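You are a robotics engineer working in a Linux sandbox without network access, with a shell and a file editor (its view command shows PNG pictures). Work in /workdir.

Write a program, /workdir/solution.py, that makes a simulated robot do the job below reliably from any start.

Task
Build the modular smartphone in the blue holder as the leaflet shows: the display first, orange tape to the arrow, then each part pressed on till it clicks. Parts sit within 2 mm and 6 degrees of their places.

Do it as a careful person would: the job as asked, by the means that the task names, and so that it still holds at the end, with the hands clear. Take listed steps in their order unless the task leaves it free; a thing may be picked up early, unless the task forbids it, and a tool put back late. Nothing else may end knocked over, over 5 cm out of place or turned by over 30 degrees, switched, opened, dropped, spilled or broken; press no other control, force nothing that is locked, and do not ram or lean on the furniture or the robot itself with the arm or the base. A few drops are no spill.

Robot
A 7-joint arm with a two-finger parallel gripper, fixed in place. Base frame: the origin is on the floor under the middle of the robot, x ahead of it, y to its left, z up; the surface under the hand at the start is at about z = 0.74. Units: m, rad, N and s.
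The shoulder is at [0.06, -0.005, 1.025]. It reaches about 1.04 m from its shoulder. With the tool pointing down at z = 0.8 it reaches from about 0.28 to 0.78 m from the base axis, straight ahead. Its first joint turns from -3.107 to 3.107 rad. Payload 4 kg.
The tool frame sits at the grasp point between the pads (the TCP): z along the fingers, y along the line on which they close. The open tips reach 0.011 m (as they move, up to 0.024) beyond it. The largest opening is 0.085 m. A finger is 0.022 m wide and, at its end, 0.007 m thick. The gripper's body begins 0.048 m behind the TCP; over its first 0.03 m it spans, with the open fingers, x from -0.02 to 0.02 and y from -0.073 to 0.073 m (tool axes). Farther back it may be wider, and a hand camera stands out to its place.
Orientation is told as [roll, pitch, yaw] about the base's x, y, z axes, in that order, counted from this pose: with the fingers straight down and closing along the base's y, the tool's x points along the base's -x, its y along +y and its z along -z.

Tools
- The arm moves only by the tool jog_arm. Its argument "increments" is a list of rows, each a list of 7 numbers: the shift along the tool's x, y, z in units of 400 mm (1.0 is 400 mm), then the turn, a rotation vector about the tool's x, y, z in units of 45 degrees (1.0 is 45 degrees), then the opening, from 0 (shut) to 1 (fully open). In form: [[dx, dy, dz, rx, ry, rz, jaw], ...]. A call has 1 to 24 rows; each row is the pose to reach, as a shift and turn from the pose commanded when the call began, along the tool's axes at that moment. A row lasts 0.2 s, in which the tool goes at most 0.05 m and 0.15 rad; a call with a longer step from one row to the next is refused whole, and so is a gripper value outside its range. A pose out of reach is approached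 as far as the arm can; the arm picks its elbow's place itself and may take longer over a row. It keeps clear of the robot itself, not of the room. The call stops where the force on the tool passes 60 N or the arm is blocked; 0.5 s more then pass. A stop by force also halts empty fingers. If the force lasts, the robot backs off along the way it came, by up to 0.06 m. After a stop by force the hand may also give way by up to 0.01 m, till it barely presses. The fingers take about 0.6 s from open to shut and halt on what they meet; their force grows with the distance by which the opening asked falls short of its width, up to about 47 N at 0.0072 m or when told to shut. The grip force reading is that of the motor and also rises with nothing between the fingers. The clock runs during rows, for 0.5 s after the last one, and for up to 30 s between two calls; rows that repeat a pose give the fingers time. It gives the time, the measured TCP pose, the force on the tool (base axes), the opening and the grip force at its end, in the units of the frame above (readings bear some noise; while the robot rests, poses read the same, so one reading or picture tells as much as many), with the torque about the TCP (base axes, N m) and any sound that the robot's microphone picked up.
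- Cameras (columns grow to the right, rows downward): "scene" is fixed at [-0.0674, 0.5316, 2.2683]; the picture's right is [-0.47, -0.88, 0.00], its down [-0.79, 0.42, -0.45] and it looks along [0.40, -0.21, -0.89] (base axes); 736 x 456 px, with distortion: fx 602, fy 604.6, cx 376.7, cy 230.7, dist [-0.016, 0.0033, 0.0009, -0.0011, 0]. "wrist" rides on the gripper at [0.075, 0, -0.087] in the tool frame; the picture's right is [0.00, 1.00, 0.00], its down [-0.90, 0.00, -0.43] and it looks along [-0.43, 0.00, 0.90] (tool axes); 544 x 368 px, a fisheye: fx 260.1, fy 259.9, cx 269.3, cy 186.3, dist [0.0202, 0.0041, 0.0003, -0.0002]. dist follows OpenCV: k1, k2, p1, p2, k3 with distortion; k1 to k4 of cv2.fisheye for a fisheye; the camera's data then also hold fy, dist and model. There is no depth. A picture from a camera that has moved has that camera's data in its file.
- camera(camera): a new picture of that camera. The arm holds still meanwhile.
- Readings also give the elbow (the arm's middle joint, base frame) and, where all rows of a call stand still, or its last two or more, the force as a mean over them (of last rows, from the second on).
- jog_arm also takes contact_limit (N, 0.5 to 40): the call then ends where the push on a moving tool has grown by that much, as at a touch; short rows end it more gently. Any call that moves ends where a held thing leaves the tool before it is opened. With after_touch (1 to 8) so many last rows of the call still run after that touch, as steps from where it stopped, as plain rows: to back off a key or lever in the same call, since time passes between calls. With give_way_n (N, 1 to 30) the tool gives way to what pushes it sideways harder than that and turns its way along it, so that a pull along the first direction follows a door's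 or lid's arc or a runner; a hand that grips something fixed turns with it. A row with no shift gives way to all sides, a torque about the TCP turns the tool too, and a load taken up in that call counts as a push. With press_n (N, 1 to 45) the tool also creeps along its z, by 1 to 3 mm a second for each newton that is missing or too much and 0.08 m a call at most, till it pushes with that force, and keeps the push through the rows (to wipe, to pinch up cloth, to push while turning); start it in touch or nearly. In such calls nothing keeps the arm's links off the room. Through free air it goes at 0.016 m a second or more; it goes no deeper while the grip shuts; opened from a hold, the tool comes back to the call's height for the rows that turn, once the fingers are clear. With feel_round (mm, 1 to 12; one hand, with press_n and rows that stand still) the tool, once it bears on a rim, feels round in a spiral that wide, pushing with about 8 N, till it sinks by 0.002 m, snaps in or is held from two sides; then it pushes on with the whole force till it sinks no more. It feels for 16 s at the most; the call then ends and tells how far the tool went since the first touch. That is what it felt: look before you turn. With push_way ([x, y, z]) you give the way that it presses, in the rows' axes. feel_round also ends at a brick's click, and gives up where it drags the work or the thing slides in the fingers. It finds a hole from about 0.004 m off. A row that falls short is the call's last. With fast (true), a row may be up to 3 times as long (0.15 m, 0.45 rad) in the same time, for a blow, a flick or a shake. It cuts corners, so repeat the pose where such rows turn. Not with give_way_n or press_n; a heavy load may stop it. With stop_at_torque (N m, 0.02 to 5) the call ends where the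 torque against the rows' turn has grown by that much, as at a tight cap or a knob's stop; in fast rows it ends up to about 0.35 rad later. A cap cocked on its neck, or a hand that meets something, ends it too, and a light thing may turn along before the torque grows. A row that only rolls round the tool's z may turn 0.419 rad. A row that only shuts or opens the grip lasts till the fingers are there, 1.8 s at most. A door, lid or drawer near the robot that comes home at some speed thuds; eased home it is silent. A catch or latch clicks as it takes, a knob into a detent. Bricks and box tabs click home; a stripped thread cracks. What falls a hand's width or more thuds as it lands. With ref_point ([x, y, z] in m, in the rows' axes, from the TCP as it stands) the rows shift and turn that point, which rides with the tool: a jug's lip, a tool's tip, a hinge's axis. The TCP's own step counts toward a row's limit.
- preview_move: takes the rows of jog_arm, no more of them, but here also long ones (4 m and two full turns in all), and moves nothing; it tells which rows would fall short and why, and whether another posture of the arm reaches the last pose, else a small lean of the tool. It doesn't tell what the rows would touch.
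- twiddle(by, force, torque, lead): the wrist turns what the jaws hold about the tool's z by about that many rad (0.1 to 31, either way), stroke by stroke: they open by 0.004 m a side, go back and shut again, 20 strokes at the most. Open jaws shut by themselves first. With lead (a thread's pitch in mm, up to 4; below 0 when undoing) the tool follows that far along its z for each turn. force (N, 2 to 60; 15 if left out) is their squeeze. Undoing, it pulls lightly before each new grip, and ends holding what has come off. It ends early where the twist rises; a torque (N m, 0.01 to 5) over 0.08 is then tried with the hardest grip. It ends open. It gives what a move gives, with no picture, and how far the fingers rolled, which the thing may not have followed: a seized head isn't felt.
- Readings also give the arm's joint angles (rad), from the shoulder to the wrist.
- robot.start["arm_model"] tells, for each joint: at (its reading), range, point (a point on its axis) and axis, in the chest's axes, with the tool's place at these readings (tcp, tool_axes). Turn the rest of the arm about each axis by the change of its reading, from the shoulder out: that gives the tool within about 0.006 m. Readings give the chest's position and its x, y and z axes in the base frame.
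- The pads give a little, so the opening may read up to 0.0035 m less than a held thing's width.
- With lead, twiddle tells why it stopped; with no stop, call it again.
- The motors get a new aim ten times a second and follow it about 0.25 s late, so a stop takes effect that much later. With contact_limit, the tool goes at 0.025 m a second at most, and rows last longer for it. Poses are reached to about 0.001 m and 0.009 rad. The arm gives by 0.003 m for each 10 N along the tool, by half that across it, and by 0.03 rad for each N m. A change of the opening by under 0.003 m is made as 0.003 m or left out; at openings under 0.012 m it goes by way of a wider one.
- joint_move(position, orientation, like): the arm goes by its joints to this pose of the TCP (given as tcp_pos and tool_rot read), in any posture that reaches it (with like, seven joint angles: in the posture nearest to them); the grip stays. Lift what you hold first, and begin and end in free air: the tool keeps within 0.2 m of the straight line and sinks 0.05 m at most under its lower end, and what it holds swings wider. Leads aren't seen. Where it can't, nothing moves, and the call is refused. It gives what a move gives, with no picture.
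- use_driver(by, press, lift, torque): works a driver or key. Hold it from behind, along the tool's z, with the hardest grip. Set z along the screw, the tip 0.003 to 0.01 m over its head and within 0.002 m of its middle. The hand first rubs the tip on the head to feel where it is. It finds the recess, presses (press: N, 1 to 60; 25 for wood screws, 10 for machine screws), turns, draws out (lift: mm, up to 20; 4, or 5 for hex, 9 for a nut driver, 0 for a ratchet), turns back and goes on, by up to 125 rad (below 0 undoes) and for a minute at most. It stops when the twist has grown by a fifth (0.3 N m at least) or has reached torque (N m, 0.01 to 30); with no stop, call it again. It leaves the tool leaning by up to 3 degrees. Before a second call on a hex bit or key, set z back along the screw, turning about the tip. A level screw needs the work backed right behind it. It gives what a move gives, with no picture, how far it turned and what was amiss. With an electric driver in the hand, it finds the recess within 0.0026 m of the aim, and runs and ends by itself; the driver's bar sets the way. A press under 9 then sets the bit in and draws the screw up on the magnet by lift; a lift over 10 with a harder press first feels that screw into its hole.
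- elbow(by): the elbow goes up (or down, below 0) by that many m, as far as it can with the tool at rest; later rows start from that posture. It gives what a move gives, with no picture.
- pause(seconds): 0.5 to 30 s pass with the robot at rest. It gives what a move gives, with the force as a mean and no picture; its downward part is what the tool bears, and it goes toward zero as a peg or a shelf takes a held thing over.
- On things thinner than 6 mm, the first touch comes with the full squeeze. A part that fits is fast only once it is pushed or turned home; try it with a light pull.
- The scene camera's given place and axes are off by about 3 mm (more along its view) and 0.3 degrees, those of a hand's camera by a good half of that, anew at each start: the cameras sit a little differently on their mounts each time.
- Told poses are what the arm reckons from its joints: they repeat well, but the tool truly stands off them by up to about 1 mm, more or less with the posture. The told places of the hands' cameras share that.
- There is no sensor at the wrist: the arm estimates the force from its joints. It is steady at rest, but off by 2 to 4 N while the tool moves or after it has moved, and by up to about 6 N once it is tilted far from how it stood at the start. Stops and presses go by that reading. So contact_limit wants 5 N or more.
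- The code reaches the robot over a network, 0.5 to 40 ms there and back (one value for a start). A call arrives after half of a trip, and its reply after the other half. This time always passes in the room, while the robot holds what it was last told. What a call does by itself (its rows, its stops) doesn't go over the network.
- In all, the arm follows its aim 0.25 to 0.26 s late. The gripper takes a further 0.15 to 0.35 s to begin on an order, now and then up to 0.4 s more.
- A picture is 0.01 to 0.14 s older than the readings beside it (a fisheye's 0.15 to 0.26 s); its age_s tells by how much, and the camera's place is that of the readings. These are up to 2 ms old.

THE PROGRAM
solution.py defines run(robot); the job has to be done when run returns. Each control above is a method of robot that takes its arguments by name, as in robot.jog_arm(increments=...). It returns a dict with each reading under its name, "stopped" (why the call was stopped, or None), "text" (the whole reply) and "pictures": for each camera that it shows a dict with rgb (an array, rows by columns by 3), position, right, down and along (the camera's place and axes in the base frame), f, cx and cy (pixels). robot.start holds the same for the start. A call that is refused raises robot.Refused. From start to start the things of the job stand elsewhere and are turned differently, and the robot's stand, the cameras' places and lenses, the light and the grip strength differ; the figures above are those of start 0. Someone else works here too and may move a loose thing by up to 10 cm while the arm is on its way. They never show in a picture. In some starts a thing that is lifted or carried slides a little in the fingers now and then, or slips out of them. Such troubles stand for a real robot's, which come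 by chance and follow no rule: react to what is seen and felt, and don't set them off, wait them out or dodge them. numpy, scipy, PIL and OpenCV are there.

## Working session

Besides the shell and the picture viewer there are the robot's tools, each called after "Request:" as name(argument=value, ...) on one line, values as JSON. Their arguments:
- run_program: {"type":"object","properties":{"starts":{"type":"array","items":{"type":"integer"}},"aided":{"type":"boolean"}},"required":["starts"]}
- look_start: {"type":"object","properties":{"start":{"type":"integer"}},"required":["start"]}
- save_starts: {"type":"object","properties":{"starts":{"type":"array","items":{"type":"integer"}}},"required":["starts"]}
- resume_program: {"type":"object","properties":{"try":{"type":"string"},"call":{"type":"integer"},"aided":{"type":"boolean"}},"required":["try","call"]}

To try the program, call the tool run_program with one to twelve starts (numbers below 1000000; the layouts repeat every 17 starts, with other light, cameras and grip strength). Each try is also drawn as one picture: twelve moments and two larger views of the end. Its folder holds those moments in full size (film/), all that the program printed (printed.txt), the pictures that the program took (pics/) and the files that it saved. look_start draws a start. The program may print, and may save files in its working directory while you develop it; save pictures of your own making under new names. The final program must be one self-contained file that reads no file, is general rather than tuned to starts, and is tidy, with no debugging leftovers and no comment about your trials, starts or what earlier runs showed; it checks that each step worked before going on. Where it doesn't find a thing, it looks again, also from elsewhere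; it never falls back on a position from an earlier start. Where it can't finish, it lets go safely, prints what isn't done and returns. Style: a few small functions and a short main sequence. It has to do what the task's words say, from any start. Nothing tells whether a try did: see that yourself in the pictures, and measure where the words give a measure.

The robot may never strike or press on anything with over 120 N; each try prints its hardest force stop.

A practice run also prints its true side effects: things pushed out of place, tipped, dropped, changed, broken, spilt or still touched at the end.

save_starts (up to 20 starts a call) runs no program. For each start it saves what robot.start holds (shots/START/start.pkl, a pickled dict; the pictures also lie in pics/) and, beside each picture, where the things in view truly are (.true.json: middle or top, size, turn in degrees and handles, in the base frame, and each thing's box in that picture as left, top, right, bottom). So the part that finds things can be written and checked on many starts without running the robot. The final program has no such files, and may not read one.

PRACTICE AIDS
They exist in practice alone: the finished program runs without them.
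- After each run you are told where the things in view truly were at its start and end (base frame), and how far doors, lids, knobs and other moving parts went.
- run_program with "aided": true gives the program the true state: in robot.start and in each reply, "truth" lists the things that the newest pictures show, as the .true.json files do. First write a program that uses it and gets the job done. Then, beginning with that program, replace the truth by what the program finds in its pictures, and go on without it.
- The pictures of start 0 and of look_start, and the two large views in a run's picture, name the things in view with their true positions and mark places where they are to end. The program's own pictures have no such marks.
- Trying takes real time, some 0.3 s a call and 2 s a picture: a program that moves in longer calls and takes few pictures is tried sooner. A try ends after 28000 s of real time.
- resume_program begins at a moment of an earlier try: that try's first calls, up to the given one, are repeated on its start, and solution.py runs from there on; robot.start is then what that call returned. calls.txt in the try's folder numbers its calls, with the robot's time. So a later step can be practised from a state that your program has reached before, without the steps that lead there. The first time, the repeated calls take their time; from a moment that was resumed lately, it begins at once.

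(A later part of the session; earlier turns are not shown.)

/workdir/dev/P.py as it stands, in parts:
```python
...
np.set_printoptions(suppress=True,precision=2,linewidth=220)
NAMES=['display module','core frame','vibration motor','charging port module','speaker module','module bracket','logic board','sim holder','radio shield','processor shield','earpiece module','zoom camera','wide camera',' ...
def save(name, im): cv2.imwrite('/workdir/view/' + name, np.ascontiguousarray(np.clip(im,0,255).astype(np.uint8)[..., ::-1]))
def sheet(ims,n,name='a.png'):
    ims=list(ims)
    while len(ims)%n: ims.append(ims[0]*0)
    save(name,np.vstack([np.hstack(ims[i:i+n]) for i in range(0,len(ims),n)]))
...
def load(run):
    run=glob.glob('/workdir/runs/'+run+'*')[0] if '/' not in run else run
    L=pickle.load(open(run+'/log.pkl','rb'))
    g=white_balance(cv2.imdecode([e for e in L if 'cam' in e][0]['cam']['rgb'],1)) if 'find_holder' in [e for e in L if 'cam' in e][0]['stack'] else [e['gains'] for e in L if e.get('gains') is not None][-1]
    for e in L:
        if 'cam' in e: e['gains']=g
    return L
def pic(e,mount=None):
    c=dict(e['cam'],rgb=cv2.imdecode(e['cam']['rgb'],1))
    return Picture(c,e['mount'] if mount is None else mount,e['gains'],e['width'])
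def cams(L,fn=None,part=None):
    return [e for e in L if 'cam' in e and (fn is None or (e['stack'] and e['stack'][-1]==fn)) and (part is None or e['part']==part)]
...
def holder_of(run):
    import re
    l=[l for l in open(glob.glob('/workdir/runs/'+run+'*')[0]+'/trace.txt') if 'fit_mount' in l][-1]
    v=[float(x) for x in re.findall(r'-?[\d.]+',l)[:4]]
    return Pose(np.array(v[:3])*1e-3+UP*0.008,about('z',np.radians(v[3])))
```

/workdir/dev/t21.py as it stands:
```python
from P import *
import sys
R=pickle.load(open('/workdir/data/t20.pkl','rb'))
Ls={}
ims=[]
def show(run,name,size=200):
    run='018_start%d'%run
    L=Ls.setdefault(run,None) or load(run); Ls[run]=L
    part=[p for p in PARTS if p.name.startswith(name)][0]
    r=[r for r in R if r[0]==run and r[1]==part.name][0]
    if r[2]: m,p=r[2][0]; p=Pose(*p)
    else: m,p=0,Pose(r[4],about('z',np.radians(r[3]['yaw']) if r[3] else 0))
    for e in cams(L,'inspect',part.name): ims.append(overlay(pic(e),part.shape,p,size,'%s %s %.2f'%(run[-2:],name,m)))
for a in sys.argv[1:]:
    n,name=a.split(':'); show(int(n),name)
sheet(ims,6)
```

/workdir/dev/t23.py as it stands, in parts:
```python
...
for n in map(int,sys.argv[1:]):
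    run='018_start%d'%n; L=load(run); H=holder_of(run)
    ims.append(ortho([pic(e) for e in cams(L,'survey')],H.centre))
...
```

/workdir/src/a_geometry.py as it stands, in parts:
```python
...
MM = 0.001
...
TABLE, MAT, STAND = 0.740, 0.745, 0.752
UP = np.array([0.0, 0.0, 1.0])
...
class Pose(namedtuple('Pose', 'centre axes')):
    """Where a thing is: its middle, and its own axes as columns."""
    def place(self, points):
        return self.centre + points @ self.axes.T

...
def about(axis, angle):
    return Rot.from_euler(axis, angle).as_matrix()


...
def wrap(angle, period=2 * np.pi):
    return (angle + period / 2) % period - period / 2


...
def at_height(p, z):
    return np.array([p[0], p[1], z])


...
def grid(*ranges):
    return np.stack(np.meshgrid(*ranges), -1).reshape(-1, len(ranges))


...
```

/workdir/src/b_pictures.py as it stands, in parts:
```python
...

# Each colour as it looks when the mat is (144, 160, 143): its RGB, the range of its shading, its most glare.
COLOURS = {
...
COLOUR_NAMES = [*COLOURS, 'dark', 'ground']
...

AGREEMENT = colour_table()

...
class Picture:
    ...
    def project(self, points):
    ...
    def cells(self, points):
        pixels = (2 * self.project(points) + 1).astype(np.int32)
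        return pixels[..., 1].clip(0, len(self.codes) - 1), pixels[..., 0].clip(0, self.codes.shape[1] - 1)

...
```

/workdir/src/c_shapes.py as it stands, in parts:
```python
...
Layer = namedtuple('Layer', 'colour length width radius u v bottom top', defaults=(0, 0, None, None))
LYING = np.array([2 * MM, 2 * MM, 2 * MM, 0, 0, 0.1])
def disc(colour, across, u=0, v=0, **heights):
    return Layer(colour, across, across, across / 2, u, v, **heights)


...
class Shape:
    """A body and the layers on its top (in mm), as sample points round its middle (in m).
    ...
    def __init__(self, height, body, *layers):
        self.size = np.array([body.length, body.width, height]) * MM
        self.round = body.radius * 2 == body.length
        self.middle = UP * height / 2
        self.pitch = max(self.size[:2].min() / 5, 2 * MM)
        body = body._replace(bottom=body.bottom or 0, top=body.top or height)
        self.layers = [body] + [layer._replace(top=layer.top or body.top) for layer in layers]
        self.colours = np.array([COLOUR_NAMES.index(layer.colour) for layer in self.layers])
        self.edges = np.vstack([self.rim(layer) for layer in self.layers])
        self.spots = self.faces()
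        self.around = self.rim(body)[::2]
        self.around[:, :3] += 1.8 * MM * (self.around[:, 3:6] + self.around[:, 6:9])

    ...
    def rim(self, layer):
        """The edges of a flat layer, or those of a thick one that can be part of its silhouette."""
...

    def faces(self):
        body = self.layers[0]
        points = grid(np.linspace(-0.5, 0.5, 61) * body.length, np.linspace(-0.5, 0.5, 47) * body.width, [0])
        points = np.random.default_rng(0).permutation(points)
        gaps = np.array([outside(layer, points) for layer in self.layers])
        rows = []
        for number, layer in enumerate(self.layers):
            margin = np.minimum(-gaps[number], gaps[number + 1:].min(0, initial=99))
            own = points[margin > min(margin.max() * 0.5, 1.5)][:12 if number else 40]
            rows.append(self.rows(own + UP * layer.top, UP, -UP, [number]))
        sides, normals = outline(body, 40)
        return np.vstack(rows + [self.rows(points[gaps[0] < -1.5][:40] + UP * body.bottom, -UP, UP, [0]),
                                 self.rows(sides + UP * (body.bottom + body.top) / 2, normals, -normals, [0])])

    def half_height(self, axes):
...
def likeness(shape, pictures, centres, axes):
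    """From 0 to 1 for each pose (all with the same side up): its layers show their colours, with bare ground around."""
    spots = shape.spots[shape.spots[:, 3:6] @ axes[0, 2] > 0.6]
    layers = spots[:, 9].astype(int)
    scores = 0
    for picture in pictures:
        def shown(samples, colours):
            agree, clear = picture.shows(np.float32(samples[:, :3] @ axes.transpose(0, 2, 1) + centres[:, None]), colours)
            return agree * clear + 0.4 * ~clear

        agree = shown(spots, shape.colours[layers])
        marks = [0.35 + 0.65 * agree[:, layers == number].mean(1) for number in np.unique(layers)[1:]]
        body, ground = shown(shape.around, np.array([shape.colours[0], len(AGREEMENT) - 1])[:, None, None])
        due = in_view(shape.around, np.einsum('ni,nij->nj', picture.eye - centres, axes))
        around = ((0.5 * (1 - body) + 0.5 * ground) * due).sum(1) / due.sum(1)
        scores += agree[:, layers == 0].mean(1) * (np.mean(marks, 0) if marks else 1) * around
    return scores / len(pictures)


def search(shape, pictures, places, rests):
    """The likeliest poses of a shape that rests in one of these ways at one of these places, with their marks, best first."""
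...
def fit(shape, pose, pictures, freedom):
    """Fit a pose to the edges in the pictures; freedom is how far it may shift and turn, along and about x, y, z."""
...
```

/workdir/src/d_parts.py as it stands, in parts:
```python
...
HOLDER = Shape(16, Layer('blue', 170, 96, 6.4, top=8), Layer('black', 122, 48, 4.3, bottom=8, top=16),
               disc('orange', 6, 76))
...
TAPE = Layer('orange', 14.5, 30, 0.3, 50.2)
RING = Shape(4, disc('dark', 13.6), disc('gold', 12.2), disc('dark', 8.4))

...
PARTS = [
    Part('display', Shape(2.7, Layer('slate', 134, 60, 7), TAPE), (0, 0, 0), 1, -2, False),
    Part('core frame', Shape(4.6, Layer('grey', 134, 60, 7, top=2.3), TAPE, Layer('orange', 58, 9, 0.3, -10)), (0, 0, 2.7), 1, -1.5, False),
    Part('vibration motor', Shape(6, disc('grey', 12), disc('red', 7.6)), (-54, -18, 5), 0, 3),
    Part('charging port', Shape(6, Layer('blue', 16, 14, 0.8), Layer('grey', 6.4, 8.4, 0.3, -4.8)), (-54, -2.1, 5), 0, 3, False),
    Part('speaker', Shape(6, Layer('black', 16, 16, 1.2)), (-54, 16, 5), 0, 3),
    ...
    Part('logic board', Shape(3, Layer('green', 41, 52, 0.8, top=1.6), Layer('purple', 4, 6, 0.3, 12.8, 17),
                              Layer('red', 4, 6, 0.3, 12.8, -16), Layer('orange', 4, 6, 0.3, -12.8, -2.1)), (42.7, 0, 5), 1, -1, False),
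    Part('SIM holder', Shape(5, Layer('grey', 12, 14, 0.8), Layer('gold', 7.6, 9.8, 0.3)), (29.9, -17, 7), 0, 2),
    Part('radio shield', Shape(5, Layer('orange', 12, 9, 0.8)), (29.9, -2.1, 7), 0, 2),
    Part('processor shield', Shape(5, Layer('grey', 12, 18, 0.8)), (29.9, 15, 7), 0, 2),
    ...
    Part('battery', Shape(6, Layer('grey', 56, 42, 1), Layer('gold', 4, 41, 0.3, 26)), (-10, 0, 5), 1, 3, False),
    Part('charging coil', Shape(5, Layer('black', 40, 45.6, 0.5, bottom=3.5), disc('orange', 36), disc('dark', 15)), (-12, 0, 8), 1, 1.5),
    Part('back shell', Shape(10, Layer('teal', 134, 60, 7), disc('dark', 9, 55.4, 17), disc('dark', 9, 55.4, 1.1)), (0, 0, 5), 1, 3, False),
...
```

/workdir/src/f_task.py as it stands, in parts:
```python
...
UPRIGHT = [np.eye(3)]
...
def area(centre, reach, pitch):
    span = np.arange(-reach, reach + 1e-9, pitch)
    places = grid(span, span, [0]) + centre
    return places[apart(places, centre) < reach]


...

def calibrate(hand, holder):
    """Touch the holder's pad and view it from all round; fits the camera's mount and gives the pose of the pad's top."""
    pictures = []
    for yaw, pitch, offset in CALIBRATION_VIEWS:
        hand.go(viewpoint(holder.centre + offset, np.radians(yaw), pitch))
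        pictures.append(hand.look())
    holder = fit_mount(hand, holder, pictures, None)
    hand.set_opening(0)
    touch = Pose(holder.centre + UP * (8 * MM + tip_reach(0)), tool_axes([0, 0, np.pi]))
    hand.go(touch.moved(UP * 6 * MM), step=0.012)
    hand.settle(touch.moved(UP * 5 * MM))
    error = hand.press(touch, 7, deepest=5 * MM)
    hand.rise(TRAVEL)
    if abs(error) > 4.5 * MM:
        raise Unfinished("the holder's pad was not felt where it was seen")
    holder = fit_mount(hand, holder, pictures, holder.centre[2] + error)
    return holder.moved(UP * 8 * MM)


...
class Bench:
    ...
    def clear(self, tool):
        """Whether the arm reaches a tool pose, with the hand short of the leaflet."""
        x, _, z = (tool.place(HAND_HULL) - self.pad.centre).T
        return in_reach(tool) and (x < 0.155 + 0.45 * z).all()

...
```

View /workdir/view/a.png

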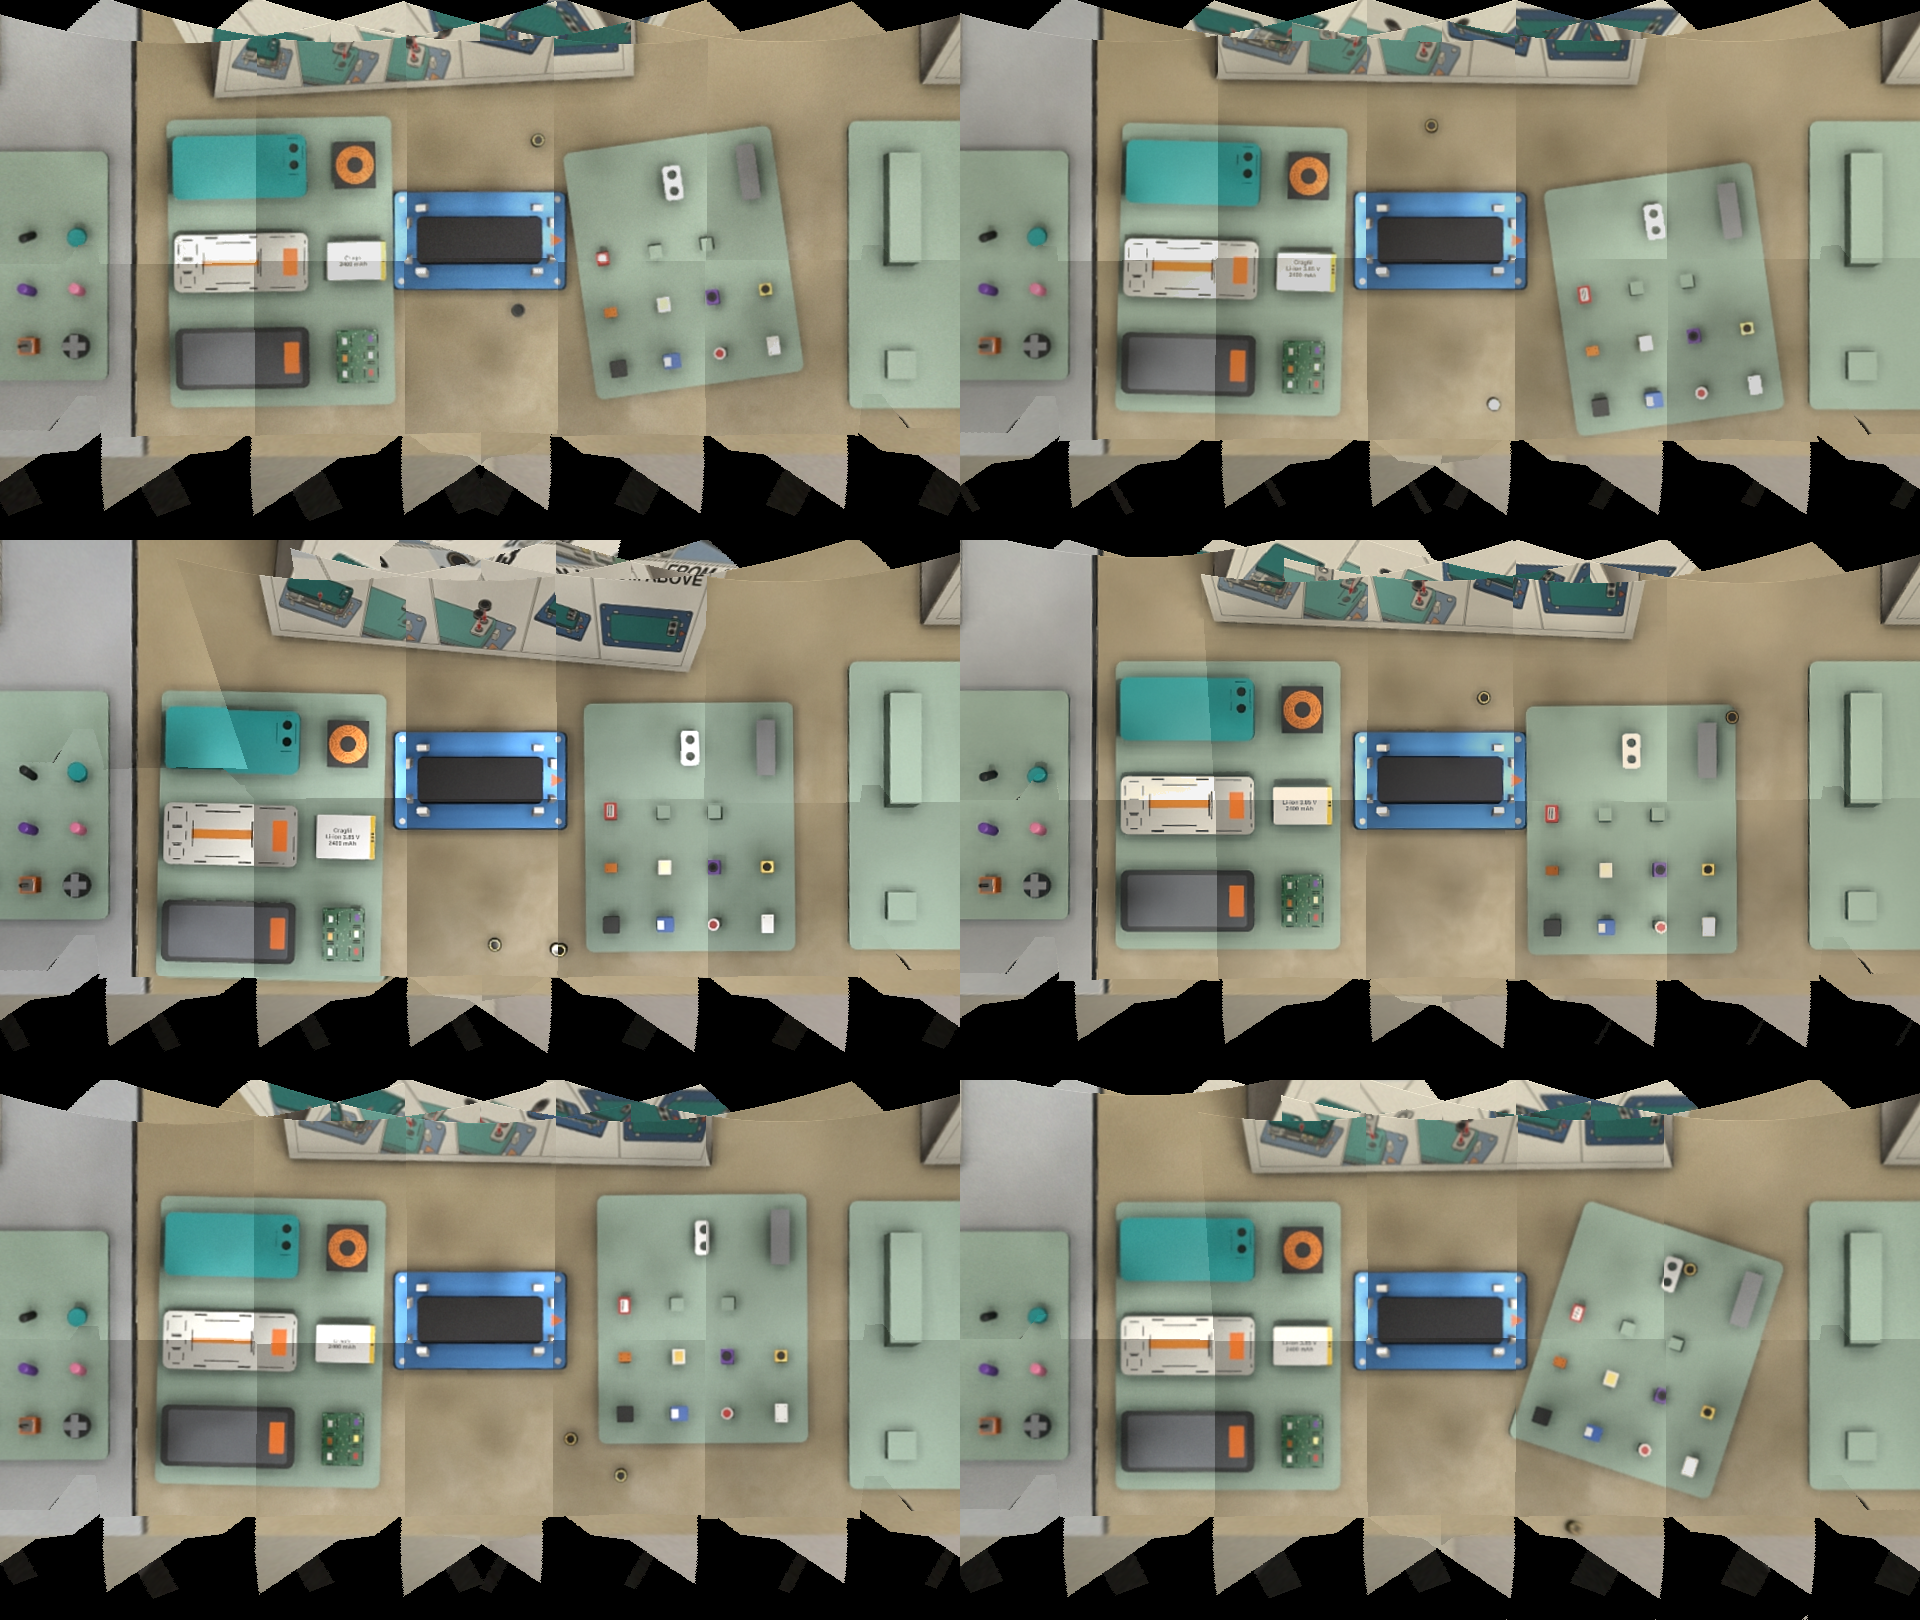

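```bash
cd /workdir/dev && cat > t24.py <<'EOF'
from P import *
from collections import defaultdict
RUNS=['018_start%d'%n for n in (18,22,23,27,28,29,30,31)]
S=defaultdict(list); GT={}
def sample(shape,pose,pics,tag):
    sp=shape.spots[shape.spots[:,5]>0.6]
    for p in pics:
        P=pose.place(sp[:,:3]); q=np.float32(p.project(P))[None]; ok=p.clear[p.cells(P)]
        c=cv2.remap(p.rgb,q,None,cv2.INTER_LINEAR)[0]
        for k in np.unique(sp[:,9]).astype(int):
            m=ok&(sp[:,9]==k)
            if m.any(): S[(shape.layers[k].colour,tag,k)].append(np.median(c[m],0))
for run in RUNS:
    L=load(run); T={t['name']:t for e in L for t in e.get('truth') or []}
    H=holder_of(run); H=Pose(H.centre-UP*0.008,about('z',-np.pi/2+wrap(H.yaw+np.pi/2,np.pi)))
    sample(HOLDER,H,[pic(e,L[-3].get('mount') if 0 else cams(L)[-1]['mount']) for e in cams(L,'calibrate')],'holder')
    for part,name in zip(PARTS,NAMES):
        C=cams(L,'inspect',part.name)
        if not C: continue
        pics=[pic(e) for e in C]; shape=part.shape
        if name=='lens ring':
            if part.name[0]=='s': continue
            F=search(shape,pics,area(at_height(C[-1]['guess'],MAT),0.02,shape.pitch),UPRIGHT)
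            if not F: F=[(1,Pose(C[-1]['guess'],np.eye(3)))]
            if F[0][0]<0.3: continue
            pose=F[0][1]
        elif name in T: pose=Pose(np.array(T[name]['centre']),about('z',np.radians(T[name]['yaw'])))
        else: pose=search(shape,pics,area(at_height(C[-1]['guess'],STAND),0.02,shape.pitch),UPRIGHT)[0][1]
        pose=fit(shape,pose,pics,LYING); GT[(run,part.name)]=tuple(pose)
        sample(shape,pose,pics,part.name)
pickle.dump(GT,open('/workdir/data/gt018.pkl','wb'))
rows=[]
for key in sorted(S):
    v=np.array(S[key]); v=v[np.argsort(v.sum(1))]
    idx=np.linspace(0,len(v)-1,7).round().astype(int)
    ag=AGREEMENT[COLOUR_NAMES.index(key[0]),(np.clip(v,0,255).astype(int)//4)@[4096,64,1]]
    print('%-7s %-17s %d ag %.2f'%(key+(ag.mean(),)),' '.join('%3d,%3d,%3d'%tuple(c) for c in v[idx]))
EOF
export OMP_NUM_THREADS=1; python3 t24.py
```

```text
black   charging coil     0 ag 0.83  53, 54, 53  59, 60, 57  68, 69, 64  90, 85, 80  93, 90, 85 100, 92, 87 108,104, 99
black   holder            1 ag 1.00  33, 32, 31  38, 38, 37  43, 42, 41  46, 45, 45  51, 49, 48  57, 56, 56  68, 66, 66
black   speaker           0 ag 0.97  63, 64, 64  66, 67, 65  72, 73, 72  74, 74, 73  79, 79, 76  80, 81, 78  88, 88, 83
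blue    charging port     0 ag 1.00  80,112,175  78,112,189  93,119,174  97,121,176  97,125,180  91,130,202  99,139,214
blue    holder            0 ag 0.93  64, 95,129  66,101,142  70,107,153  96,155,205 111,164,206 106,172,224 122,201,262
dark    back shell        1 ag 1.00   4, 13, 12  15, 25, 22  20, 30, 25  38, 46, 41  38, 49, 42  53, 72, 66  59, 98, 92
dark    back shell        2 ag 1.00   2,  9,  7   1, 14, 11   4, 16, 13   6, 21, 18   9, 23, 19  66, 85, 76  73, 92, 83
dark    camera bezel      1 ag 0.82  61, 70, 63  71, 80, 72  75, 82, 76  83, 89, 83  89, 97, 87  94,102, 96 111,121,111
dark    camera bezel      2 ag 0.86  67, 73, 67  69, 77, 69  75, 84, 75  85, 93, 85  87, 96, 85  90,101, 91  98,104, 93
dark    charging coil     2 ag 0.83  43, 42, 41  57, 58, 57  61, 62, 60  94, 89, 87  97, 93, 90 104, 96, 93 114,107,103
dark    first lens ring   0 ag 0.68  72, 68, 52  84, 74, 53  98, 91, 72 104, 96, 75 102, 98, 85 113,105, 93 127,119, 98
dark    first lens ring   2 ag 0.82  18, 18, 16  43, 39, 33  44, 41, 35  59, 53, 47  79, 73, 66  98, 94, 89 238,238,238
dark    wide camera       1 ag 1.00  36, 34, 33  44, 42, 39  48, 47, 44  50, 49, 46  57, 56, 54  79, 76, 74  85, 81, 77
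dark    zoom camera       1 ag 1.00  36, 32, 30  47, 42, 37  49, 44, 41  53, 47, 43  60, 54, 49  81, 77, 73  86, 80, 73
gold    SIM holder        1 ag 0.80 215,188,102 232,196,107 250,215,113 237,220,149 228,222,172 224,224,224 271,270,198
gold    battery           1 ag 0.99 198,168, 69 217,183, 80 210,199,114 217,208,121 241,210,107 244,217,119 261,230,121
gold    first lens ring   1 ag 0.59 123,107, 72 148,129, 91 168,147, 97 183,176,149 201,188,155 221,203,168 221,213,185
gold    zoom camera       0 ag 0.88 200,194,130 231,199,124 228,209,134 241,214,136 236,219,142 233,222,180 253,243,179
green   logic board       0 ag 0.88  50, 91, 61  55, 97, 66  83,122, 94  92,133,104 100,133,103 110,132,113 119,147,125
grey    SIM holder        0 ag 0.98 213,212,193 214,214,214 221,222,218 237,226,205 236,232,215 251,243,226 263,259,242
grey    battery           0 ag 0.99 176,174,166 194,192,184 220,218,213 237,237,237 242,242,242 270,266,263 285,285,285
grey    camera bezel      0 ag 0.99 209,209,209 222,222,222 234,234,234 245,245,245 256,255,249 272,269,268 280,276,273
grey    charging port     1 ag 0.99 198,198,188 204,201,197 214,214,214 243,230,209 238,233,223 257,252,248 272,271,277
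grey    core frame        0 ag 0.99 146,143,132 164,159,146 177,176,170 223,219,208 227,226,216 235,235,235 258,256,249
grey    earpiece          1 ag 1.00 154,148,140 161,158,155 184,180,173 202,197,193 213,210,208 224,224,224 268,268,275
grey    module bracket    0 ag 1.00 148,147,144 155,156,155 158,158,156 159,160,159 163,164,163 167,167,164 171,172,173
grey    processor shield  0 ag 0.99 198,198,198 228,218,201 237,224,204 234,227,215 236,231,222 249,242,230 257,254,254
grey    vibration motor   0 ag 0.97 195,190,181 204,203,202 210,207,204 217,215,212 233,216,208 249,232,222 259,247,248
orange  charging coil     1 ag 0.62 149, 84, 43 163, 95, 48 186,109, 55 219,207,145 231,208,153 280,220,124 304,228,143
orange  core frame        1 ag 0.94 223,123, 72 228,132, 76 210,151,106 231,159, 96 225,166,111 254,162,109 250,175,131
orange  core frame        2 ag 0.80 167, 94, 30 199,114, 36 201,119, 37 222,151, 99 242,163, 99 251,174,109 258,214,180
orange  display           1 ag 0.95 193,120, 69 220,121, 72 229,147, 91 258,146, 82 252,151, 98 260,158,104 273,166,110
orange  holder            2 ag 0.99 214,123, 63 221,134, 70 236,132, 73 228,139, 97 245,141, 85 215,159,111 283,170,110
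orange  logic board       3 ag 0.66 140, 87, 43 152, 95, 48 217,171,108 219,184,121 244,188,114 236,207,136 255,224,149
orange  radio shield      0 ag 0.78 174,119, 58 202,121, 59 236,144, 70 243,154, 78 259,160, 79 265,185,108 255,196,123
purple  logic board       1 ag 0.99  93, 66,124 102, 73,132 105, 78,139 112, 84,136 125, 97,156 148,114,182 158,124,201
purple  wide camera       0 ag 0.99 116, 89,141 119, 90,155 122,101,151 125,103,151 130,105,157 138,104,171 146,112,175
red     earpiece          0 ag 0.99 177, 81, 76 175, 94, 83 191,102, 94 199,105, 96 198,109,101 211,110,103 214,126,119
red     logic board       2 ag 0.99 170, 73, 64 190, 76, 71 191, 99, 87 197,105, 92 213,103, 93 209,105,101 217,121,115
red     vibration motor   1 ag 1.00 187, 79, 73 196, 82, 77 199, 84, 79 185, 93, 89 216, 87, 82 200, 98, 90 227, 96, 91
slate   display           0 ag 0.80  71, 72, 71  79, 80, 81 101,103,103 104,107,109 113,115,119 124,126,129 133,136,136
teal    back shell        0 ag 0.99  48,128,126  47,142,136  54,152,146  67,175,174  87,170,164  92,185,183 111,196,192
```

```bash
cd /workdir/dev && cat > t25.py <<'EOF'
from P import *
GT=pickle.load(open('/workdir/data/gt018.pkl','rb'))
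ims=[]
def crop(p,c,half=0.012,size=150):
    q=p.project(c[None])[0]; k=size/2/(half*p.data['f']/np.linalg.norm(c-p.eye))
    M=np.array([[k,0,size/2-k*q[0]],[0,k,size/2-k*q[1]]])
    return np.clip(cv2.warpAffine(p.rgb,M,(size,size),flags=cv2.INTER_CUBIC),0,255)
for n in (18,22,23,27,28,29):
    run='018_start%d'%n; L=load(run)
    c=GT[(run,'first lens ring')][0] if (run,'first lens ring') in GT else np.array([0.768,0.101,0.742])
    ims+=[crop(pic(e),c) for e in cams(L,'inspect','first lens ring')]
    S=sorted([pic(e) for e in cams(L,'survey')],key=lambda p:np.linalg.norm(p.eye-c))[:5]
    ims+=[crop(p,c) for p in S]
L=load('018_start18'); H=holder_of('018_start18'); c=at_height(H.centre+[-0.07,-0.038,0],0.742)
ims+=[crop(p,c) for p in sorted([pic(e) for e in cams(L,'survey')+cams(L,'calibrate')],key=lambda p:np.linalg.norm(p.eye-c))[:8]]
sheet(ims,8)
EOF
export OMP_NUM_THREADS=1; python3 t25.py
```

```text
(no output)
```

View /workdir/view/a.png

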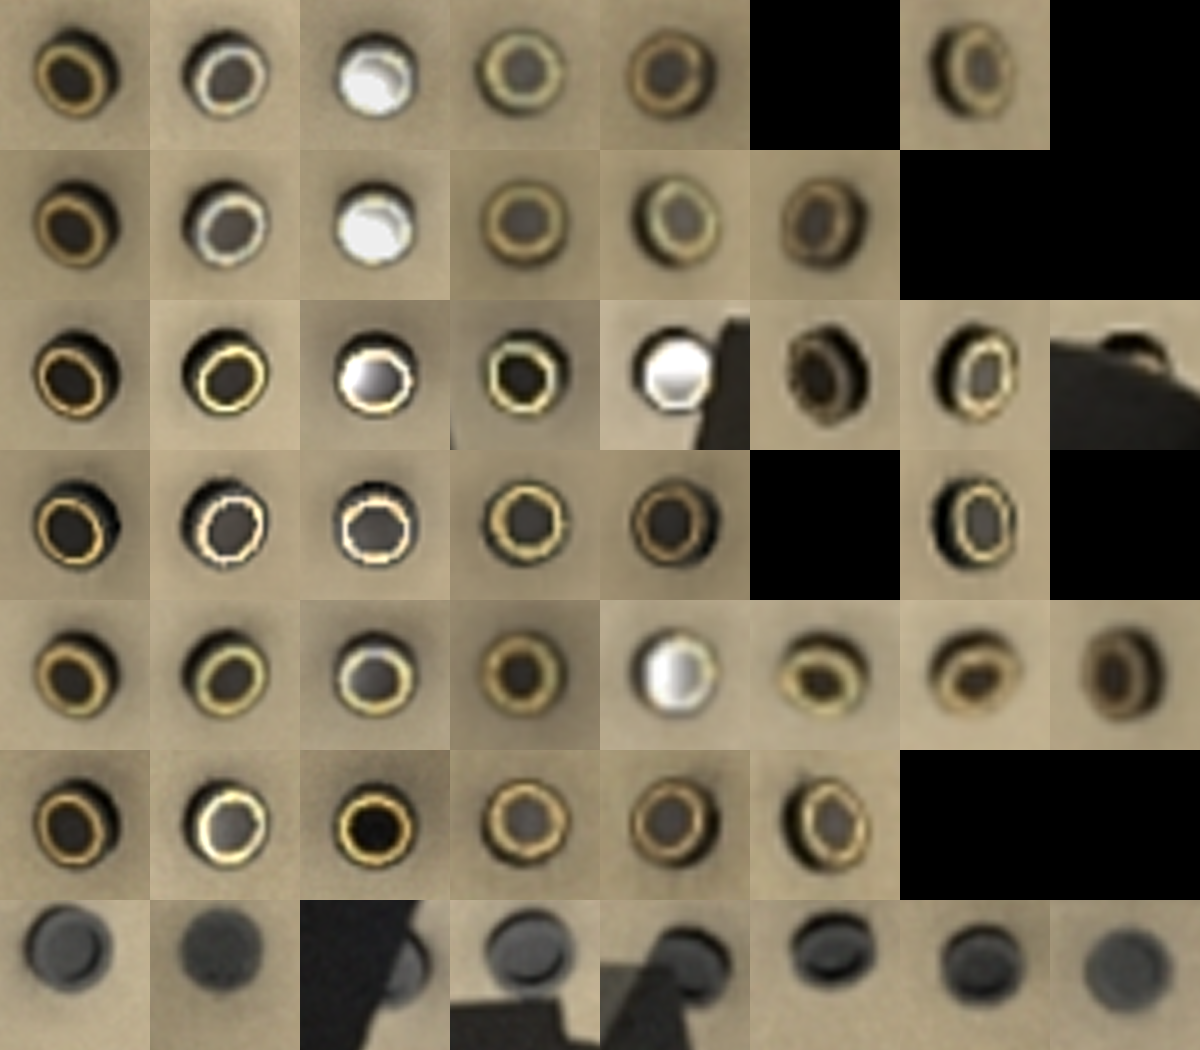

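```bash
cd /workdir && python3 - <<'EOF'
s=open('src/b_pictures.py').read()
a=s.index("# Each colour as it looks"); b=s.index("AGREEMENT = colour_table()")
s=s[:a]+'''# Each colour's RGB in plain light and under glare, when the mat is (144, 160, 143).
COLOURS = {
    'mat': ((144, 160, 143), (172, 190, 171)), 'table': ((175, 160, 127), (200, 184, 150)),
    'black': ((45, 44, 43), (90, 88, 85)), 'slate': ((70, 70, 73), (120, 122, 125)),
    'grey': ((190, 188, 182), (245, 242, 235)), 'glass': ((45, 44, 42), (245, 245, 245)),
    'orange': ((215, 118, 55), (245, 172, 118)), 'copper': ((200, 118, 55), (235, 212, 140)),
    'gold': ((215, 180, 90), (235, 228, 185)), 'red': ((178, 68, 62), (205, 115, 108)),
    'blue': ((62, 98, 160), (110, 170, 220)), 'purple': ((105, 72, 140), (140, 112, 172)),
    'green': ((50, 95, 62), (108, 138, 116)), 'teal': ((45, 138, 132), (100, 190, 186)),
}
COLOUR_NAMES = [*COLOURS, 'dark', 'ground']
MAT_HUE, TABLE_HUE = np.array([-0.105, -0.115]), np.array([0.09, -0.23])


def colour_table():
    """For each colour name, how well each RGB value (at 6 bits a channel) agrees with it."""
    def lab(rgb):
        return cv2.cvtColor(np.float32(np.clip(rgb, 0, 255) / 255)[None], cv2.COLOR_RGB2Lab)[0] * [0.4, 1, 1]

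    values = np.indices((64, 64, 64)).reshape(3, -1).T * 4 + 2
    gaps = []
    for plain, glaring in np.array(list(COLOURS.values())):
        looks = [np.linspace(0.35 * plain, plain, 10)] + [np.linspace(plain, glaring, 12) * k for k in (0.9, 1, 1.12)]
        gaps.append(cdist(lab(values), lab(np.vstack(looks)), 'sqeuclidean').min(1))
    table = np.exp((np.min(gaps, 0) - gaps) / 20 - np.array(gaps) / 1500)
    darkness = np.clip((135 - values @ [0.3, 0.6, 0.1]) / 40, 0, 1)
    return np.float32([*table, darkness, table[:2].max(0)])


'''+s[b:]
open('src/b_pictures.py','w').write(s)

s=open('src/c_shapes.py').read()
s=s.replace("self.pitch = max(self.size[:2].min() / 5, 2 * MM)","self.pitch = np.clip(self.size[:2].min() / 6, 2 * MM, 6 * MM)")
s=s.replace("self.edges = np.vstack([self.rim(layer) for layer in self.layers])\n        self.spots = self.faces()",
"self.edges = np.vstack([self.rim(layer) for layer in self.layers] + [self.corners(body)])\n        self.spots, self.shares = self.faces()")
s=s.replace('''    def faces(self):
''','''    def corners(self, body):
        """The upright edges of the body's silhouette."""
        angles, heights = grid((np.arange(16) + 0.5) * np.pi / 8, np.linspace(body.bottom, body.top, 7)[1::2]).T
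        before, own, after = (about('z', angles + step)[:, :, 0] for step in (-np.pi / 16, 0, np.pi / 16))
        core = np.array([body.length / 2 - body.radius, body.width / 2 - body.radius, 0])
        points = np.sign(own) * core + own * body.radius + np.outer(heights, UP)
        return np.vstack([self.rows(points, before, after, UP), self.rows(points, after, before, UP)])

    def faces(self):
        """Spots on the layers, the underside and the sides, and the share of the top that each layer takes."""
''')
s=s.replace('''        rows = []
        for number, layer in enumerate(self.layers):
            margin = np.minimum(-gaps[number], gaps[number + 1:].min(0, initial=99))
''','''        rows, shares = [], []
        for number, layer in enumerate(self.layers):
            margin = np.minimum(-gaps[number], gaps[number + 1:].min(0, initial=99))
            shares.append(np.mean(margin > 0))
''')
s=s.replace("[:12 if number else 40]","[:12 if number else 30]")
s=s.replace('''        return np.vstack(rows + [self.rows(points[gaps[0] < -1.5][:40] + UP * body.bottom, -UP, UP, [0]),
                                 self.rows(sides + UP * (body.bottom + body.top) / 2, normals, -normals, [0])])
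''','''        rows += [self.rows(points[gaps[0] < -1.5][:30] + UP * body.bottom, -UP, UP, [0]),
                 self.rows(sides + UP * (body.bottom + body.top) / 2, normals, -normals, [0])]
        return np.vstack(rows), np.array(shares)
''')
s=s.replace('''    layers = spots[:, 9].astype(int)
''','''    layers = spots[:, 9].astype(int)
    numbers = np.unique(layers)
''')
s=s.replace('''        marks = [0.35 + 0.65 * agree[:, layers == number].mean(1) for number in np.unique(layers)[1:]]
''','''        agree = np.array([agree[:, layers == number].mean(1) for number in numbers])
''')
s=s.replace('''scores += agree[:, layers == 0].mean(1) * (np.mean(marks, 0) if marks else 1) * around''','''scores += np.average(agree, 0, shape.shares[numbers]) * (0.35 + 0.65 * agree.mean(0)) * around''')
open('src/c_shapes.py','w').write(s)

s=open('src/d_parts.py').read()
s=s.replace("RING = Shape(4, disc('dark', 13.6), disc('gold', 12.2), disc('dark', 8.4))","RING = Shape(4, disc('black', 13.6, bottom=1.5), disc('gold', 12.2), disc('glass', 8.4))")
s=s.replace("Layer('orange', 58, 9","Layer('copper', 58, 9").replace("Layer('orange', 4, 6","Layer('copper', 4, 6").replace("Layer('orange', 12, 9","Layer('copper', 12, 9").replace("disc('orange', 36)","disc('copper', 36)")
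open('src/d_parts.py','w').write(s)
EOF
export OMP_NUM_THREADS=1; cd dev && time python3 t20.py
```

```text
display
    | 0.70 -1.0 0.8 z752.5 y-0.0 | 0.48 2.8 0.6 z753.0 y-1.5 | 0.75 -0.1 -0.3 z752.7 y-0.3 | 0.68 0.7 -0.6 z753.0 y-0.3 | 0.58 0.8 -0.6 z752.8 y-1.8 | 0.75 1.0 0.7 z753.2 y-0.4 | 0.75 -0.9 0.1 z752.7 y-0.3 | 0.55 1.5 0.7 z753.0 y-1.3
core frame
    | 0.65 -1.4 1.2 z753.1 y-0.1 | 0.56 0.3 1.0 z753.4 y0.6 | 0.71 0.1 -0.3 z753.9 y-0.3 | 0.64 0.3 -0.6 z754.0 y-0.0 | 0.68 0.1 -0.8 z753.4 y-0.3 | 0.70 1.0 0.1 z754.3 y-0.3 | 0.63 -1.5 -0.3 z753.2 y-0.2 | 0.65 0.3 0.7 z753.9 y0.0
vibration motor
    | 0.61 0.2 1.2 z754.5 y86.1 | 0.61 1.0 0.3 z755.0 y88.7 | 0.62 -0.7 -0.4 z754.8 y-77.0 | 0.52 0.3 -0.1 z754.7 y83.8 | 0.65 0.0 -0.9 z755.0 y-83.9 | 0.66 1.4 -0.0 z755.8 y-59.8 | 0.61 0.0 -0.5 z755.0 y82.9 | 0.64 0.6 0.2 z755.3 y-55.9
charging port
    | 0.78 -0.2 0.7 z754.4 y0.7 | 0.78 0.6 -0.1 z754.9 y0.6 | 0.83 -1.2 -0.5 z754.6 y-0.2 | 0.81 -0.0 -0.5 z754.8 y1.0 | 0.82 0.4 -0.9 z754.6 y1.2 | 0.82 0.9 -0.2 z755.0 y0.4 | 0.78 -0.6 -0.8 z755.0 y0.7 | 0.79 0.3 0.8 z754.8 y0.0
speaker
    | 0.88 -0.4 1.5 z754.5 y0.6 | 0.88 1.1 0.5 z754.4 y89.9 | 0.83 -0.7 -0.5 z754.7 y89.0 | 0.86 0.6 -0.2 z754.8 y0.3 | 0.79 0.3 -0.6 z754.9 y0.4 | 0.87 1.2 0.2 z755.5 y-0.4 | 0.84 0.0 -0.5 z754.9 y89.4 | 0.81 0.6 0.3 z754.7 y89.5
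module bracket
    | 0.55 -0.1 1.2 z754.6 y-0.2 | 0.55 0.3 0.5 z754.4 y0.1 | 0.41 -1.4 -0.6 z754.4 y-0.0 | 0.57 -0.6 -0.7 z754.1 y0.9 | 0.39 0.5 -0.6 z755.2 y0.2 | 0.47 1.2 0.8 z755.1 y-0.1 | 0.47 -0.1 -0.7 z754.6 y-0.4 | 0.52 0.7 0.4 z754.9 y0.1
logic board
    | 0.59 -1.2 0.4 z753.1 y0.1 | 0.65 0.8 0.5 z753.3 y0.4 | 0.63 -0.9 -0.5 z753.1 y-0.2 | 0.59 0.1 -0.8 z753.6 y-0.1 | 0.58 -0.1 -0.9 z753.5 y-0.1 | 0.62 1.5 0.5 z754.2 y-0.2 | 0.61 -0.5 0.1 z753.4 y-0.2 | 0.58 0.1 0.4 z753.6 y0.0
SIM holder
    | 0.56 -0.7 0.5 z753.7 y-1.1 | 0.54 1.1 0.7 z754.2 y-0.3 | 0.76 -1.3 0.2 z754.0 y-0.0 | 0.58 0.2 -1.1 z754.2 y0.0 | 0.69 0.7 -0.5 z754.2 y0.3 | 0.63 1.3 0.6 z754.8 y-0.2 | 0.66 -0.3 -0.1 z754.6 y-0.1 | 0.52 0.9 0.7 z754.5 y-0.5
radio shield
    | 0.72 0.1 1.1 z754.0 y-0.9 | 0.66 0.8 0.3 z754.2 y0.4 | 0.70 -0.7 0.1 z753.7 y1.0 | 0.75 0.7 -0.8 z754.1 y-0.0 | 0.70 0.3 -0.4 z754.3 y1.2 | 0.73 0.8 0.8 z754.5 y0.7 | 0.83 -0.2 -0.1 z754.1 y0.8 | 0.72 0.1 1.1 z754.2 y0.1
processor shield
    | 0.38 -2.4 0.6 z754.0 y-1.0 | 0.33 3.8 0.3 z758.8 y0.1 | 0.65 -1.7 -0.2 z753.6 y-1.3 | 0.65 -0.4 -0.3 z753.7 y1.2 | 0.61 0.4 -0.9 z754.0 y0.5 | 0.67 1.5 -0.1 z754.4 y-0.1 | 0.44 -0.1 -0.5 z753.9 y-0.6 | 0.58 0.1 0.9 z754.0 y-0.3
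earpiece
    | 0.75 -0.5 0.7 z753.8 y0.0 | 0.75 1.2 0.1 z754.5 y0.7 | 0.82 -0.8 -0.4 z754.0 y-1.1 | 0.76 0.8 -0.4 z754.4 y0.8 | 0.76 0.3 -0.9 z754.4 y0.5 | 0.82 0.8 0.2 z754.6 y-0.9 | 0.76 -0.0 -0.6 z754.1 y-0.7 | 0.68 0.5 0.8 z754.5 y-1.8
zoom camera
    | 0.57 -0.2 0.6 z753.8 y-0.8 | 0.56 0.7 0.6 z754.4 y-0.6 | 0.55 -1.5 -0.0 z753.9 y83.3 | 0.62 -0.0 -0.9 z754.5 y-1.7 | 0.57 0.4 -0.4 z754.5 y88.2 | 0.63 1.3 0.6 z754.7 y0.6 | 0.58 -0.2 -0.0 z754.0 y-0.2 | 0.55 0.8 0.7 z754.8 y89.4
wide camera
    | 0.78 -0.3 1.0 z754.2 y0.8 | 0.75 0.4 0.2 z754.3 y0.6 | 0.79 -0.9 0.1 z754.1 y-0.5 | 0.75 0.5 -0.9 z754.3 y1.9 | 0.79 -0.1 -0.5 z754.4 y-0.1 | 0.81 1.5 0.6 z755.0 y-1.1 | 0.79 -0.2 -0.1 z754.4 y-0.2 | 0.72 0.8 0.1 z754.4 y-1.0
battery
    | 0.58 -0.8 1.2 z754.8 y-0.1 | 0.52 0.8 -0.0 z755.1 y0.4 | 0.59 -0.8 -0.4 z754.4 y-0.3 | 0.67 0.3 -0.8 z754.9 y-0.0 | 0.67 -0.0 -1.0 z755.1 y-0.3 | 0.61 1.5 0.1 z755.2 y-0.6 | 0.62 -0.3 -0.1 z754.8 y-0.2 | 0.65 0.6 0.4 z755.2 y-0.2
charging coil
    | 0.55 -1.0 1.6 z753.5 y-0.2 | 0.57 0.9 0.3 z754.1 y0.7 | 0.64 -0.6 -0.5 z753.8 y-0.4 | 0.67 0.5 -0.6 z754.3 y-0.1 | 0.63 -0.1 -0.2 z754.1 y-0.5 | 0.65 1.5 0.6 z754.5 y-0.4 | 0.59 -0.2 0.3 z753.8 y-0.1 | 0.59 0.7 0.5 z753.8 y-0.2
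back shell
    | 0.66 -0.9 1.4 z753.4 y-0.1 | 0.72 0.6 0.1 z753.9 y0.5 | 0.79 0.2 -0.6 z753.9 y-0.3 | 0.79 0.4 -0.7 z753.9 y-0.0 | 0.71 0.4 -0.2 z753.8 y-0.3 | 0.77 1.0 0.6 z754.5 y-0.3 | 0.70 -1.0 0.2 z753.9 y-0.2 | 0.66 0.6 0.3 z753.6 y-0.1
camera bezel
    | 0.58 z754.3 | 0.58 z754.9 | 0.75 -1.0 -0.8 z754.5 y-0.2 | 0.63 0.4 -0.8 z755.1 y0.8 | 0.79 -0.4 -0.6 z754.7 y0.5 | 0.75 0.9 0.4 z755.3 y-0.3 | 0.66 -0.3 -0.7 z755.1 y-0.3 | 0.75 1.0 0.6 z755.1 y-0.4
first lens ring
    | 0.29 z741.6 | 0.25 z740.8 | 0.26 -6.5 -63.7 z739.9 y-46.7 | 0.30 0.2 -1.2 z742.1 y59.1 | 0.34 0.0 0.3 z741.8 y-29.3 | 0.33 129.4 202.5 z741.5 y-55.7 | 0.07 118.4 -258.6 z742.2 y-71.8 | 0.07 55.4 600.1 z736.8 y29.7
second lens ring
    | none | 0.08 z745.6 | 0.05 342.2 -437.0 z739.5 y-30.1 | 0.31 0.3 -1.3 z741.9 y29.9 | none | 0.10 -4.2 355.8 z743.3 y-34.1 | none | 0.07 117.5 601.4 z741.7 y26.2
0.2223975093741166
real	0m24.537s
user	0m44.619s
sys	0m0.487s
```

```bash
cd /workdir/dev && python3 t21.py 22:display 28:display 18:proc 22:proc 23:module 23:zoom 23:first 28:first 27:first 29:first
```

```text
(no output)
```

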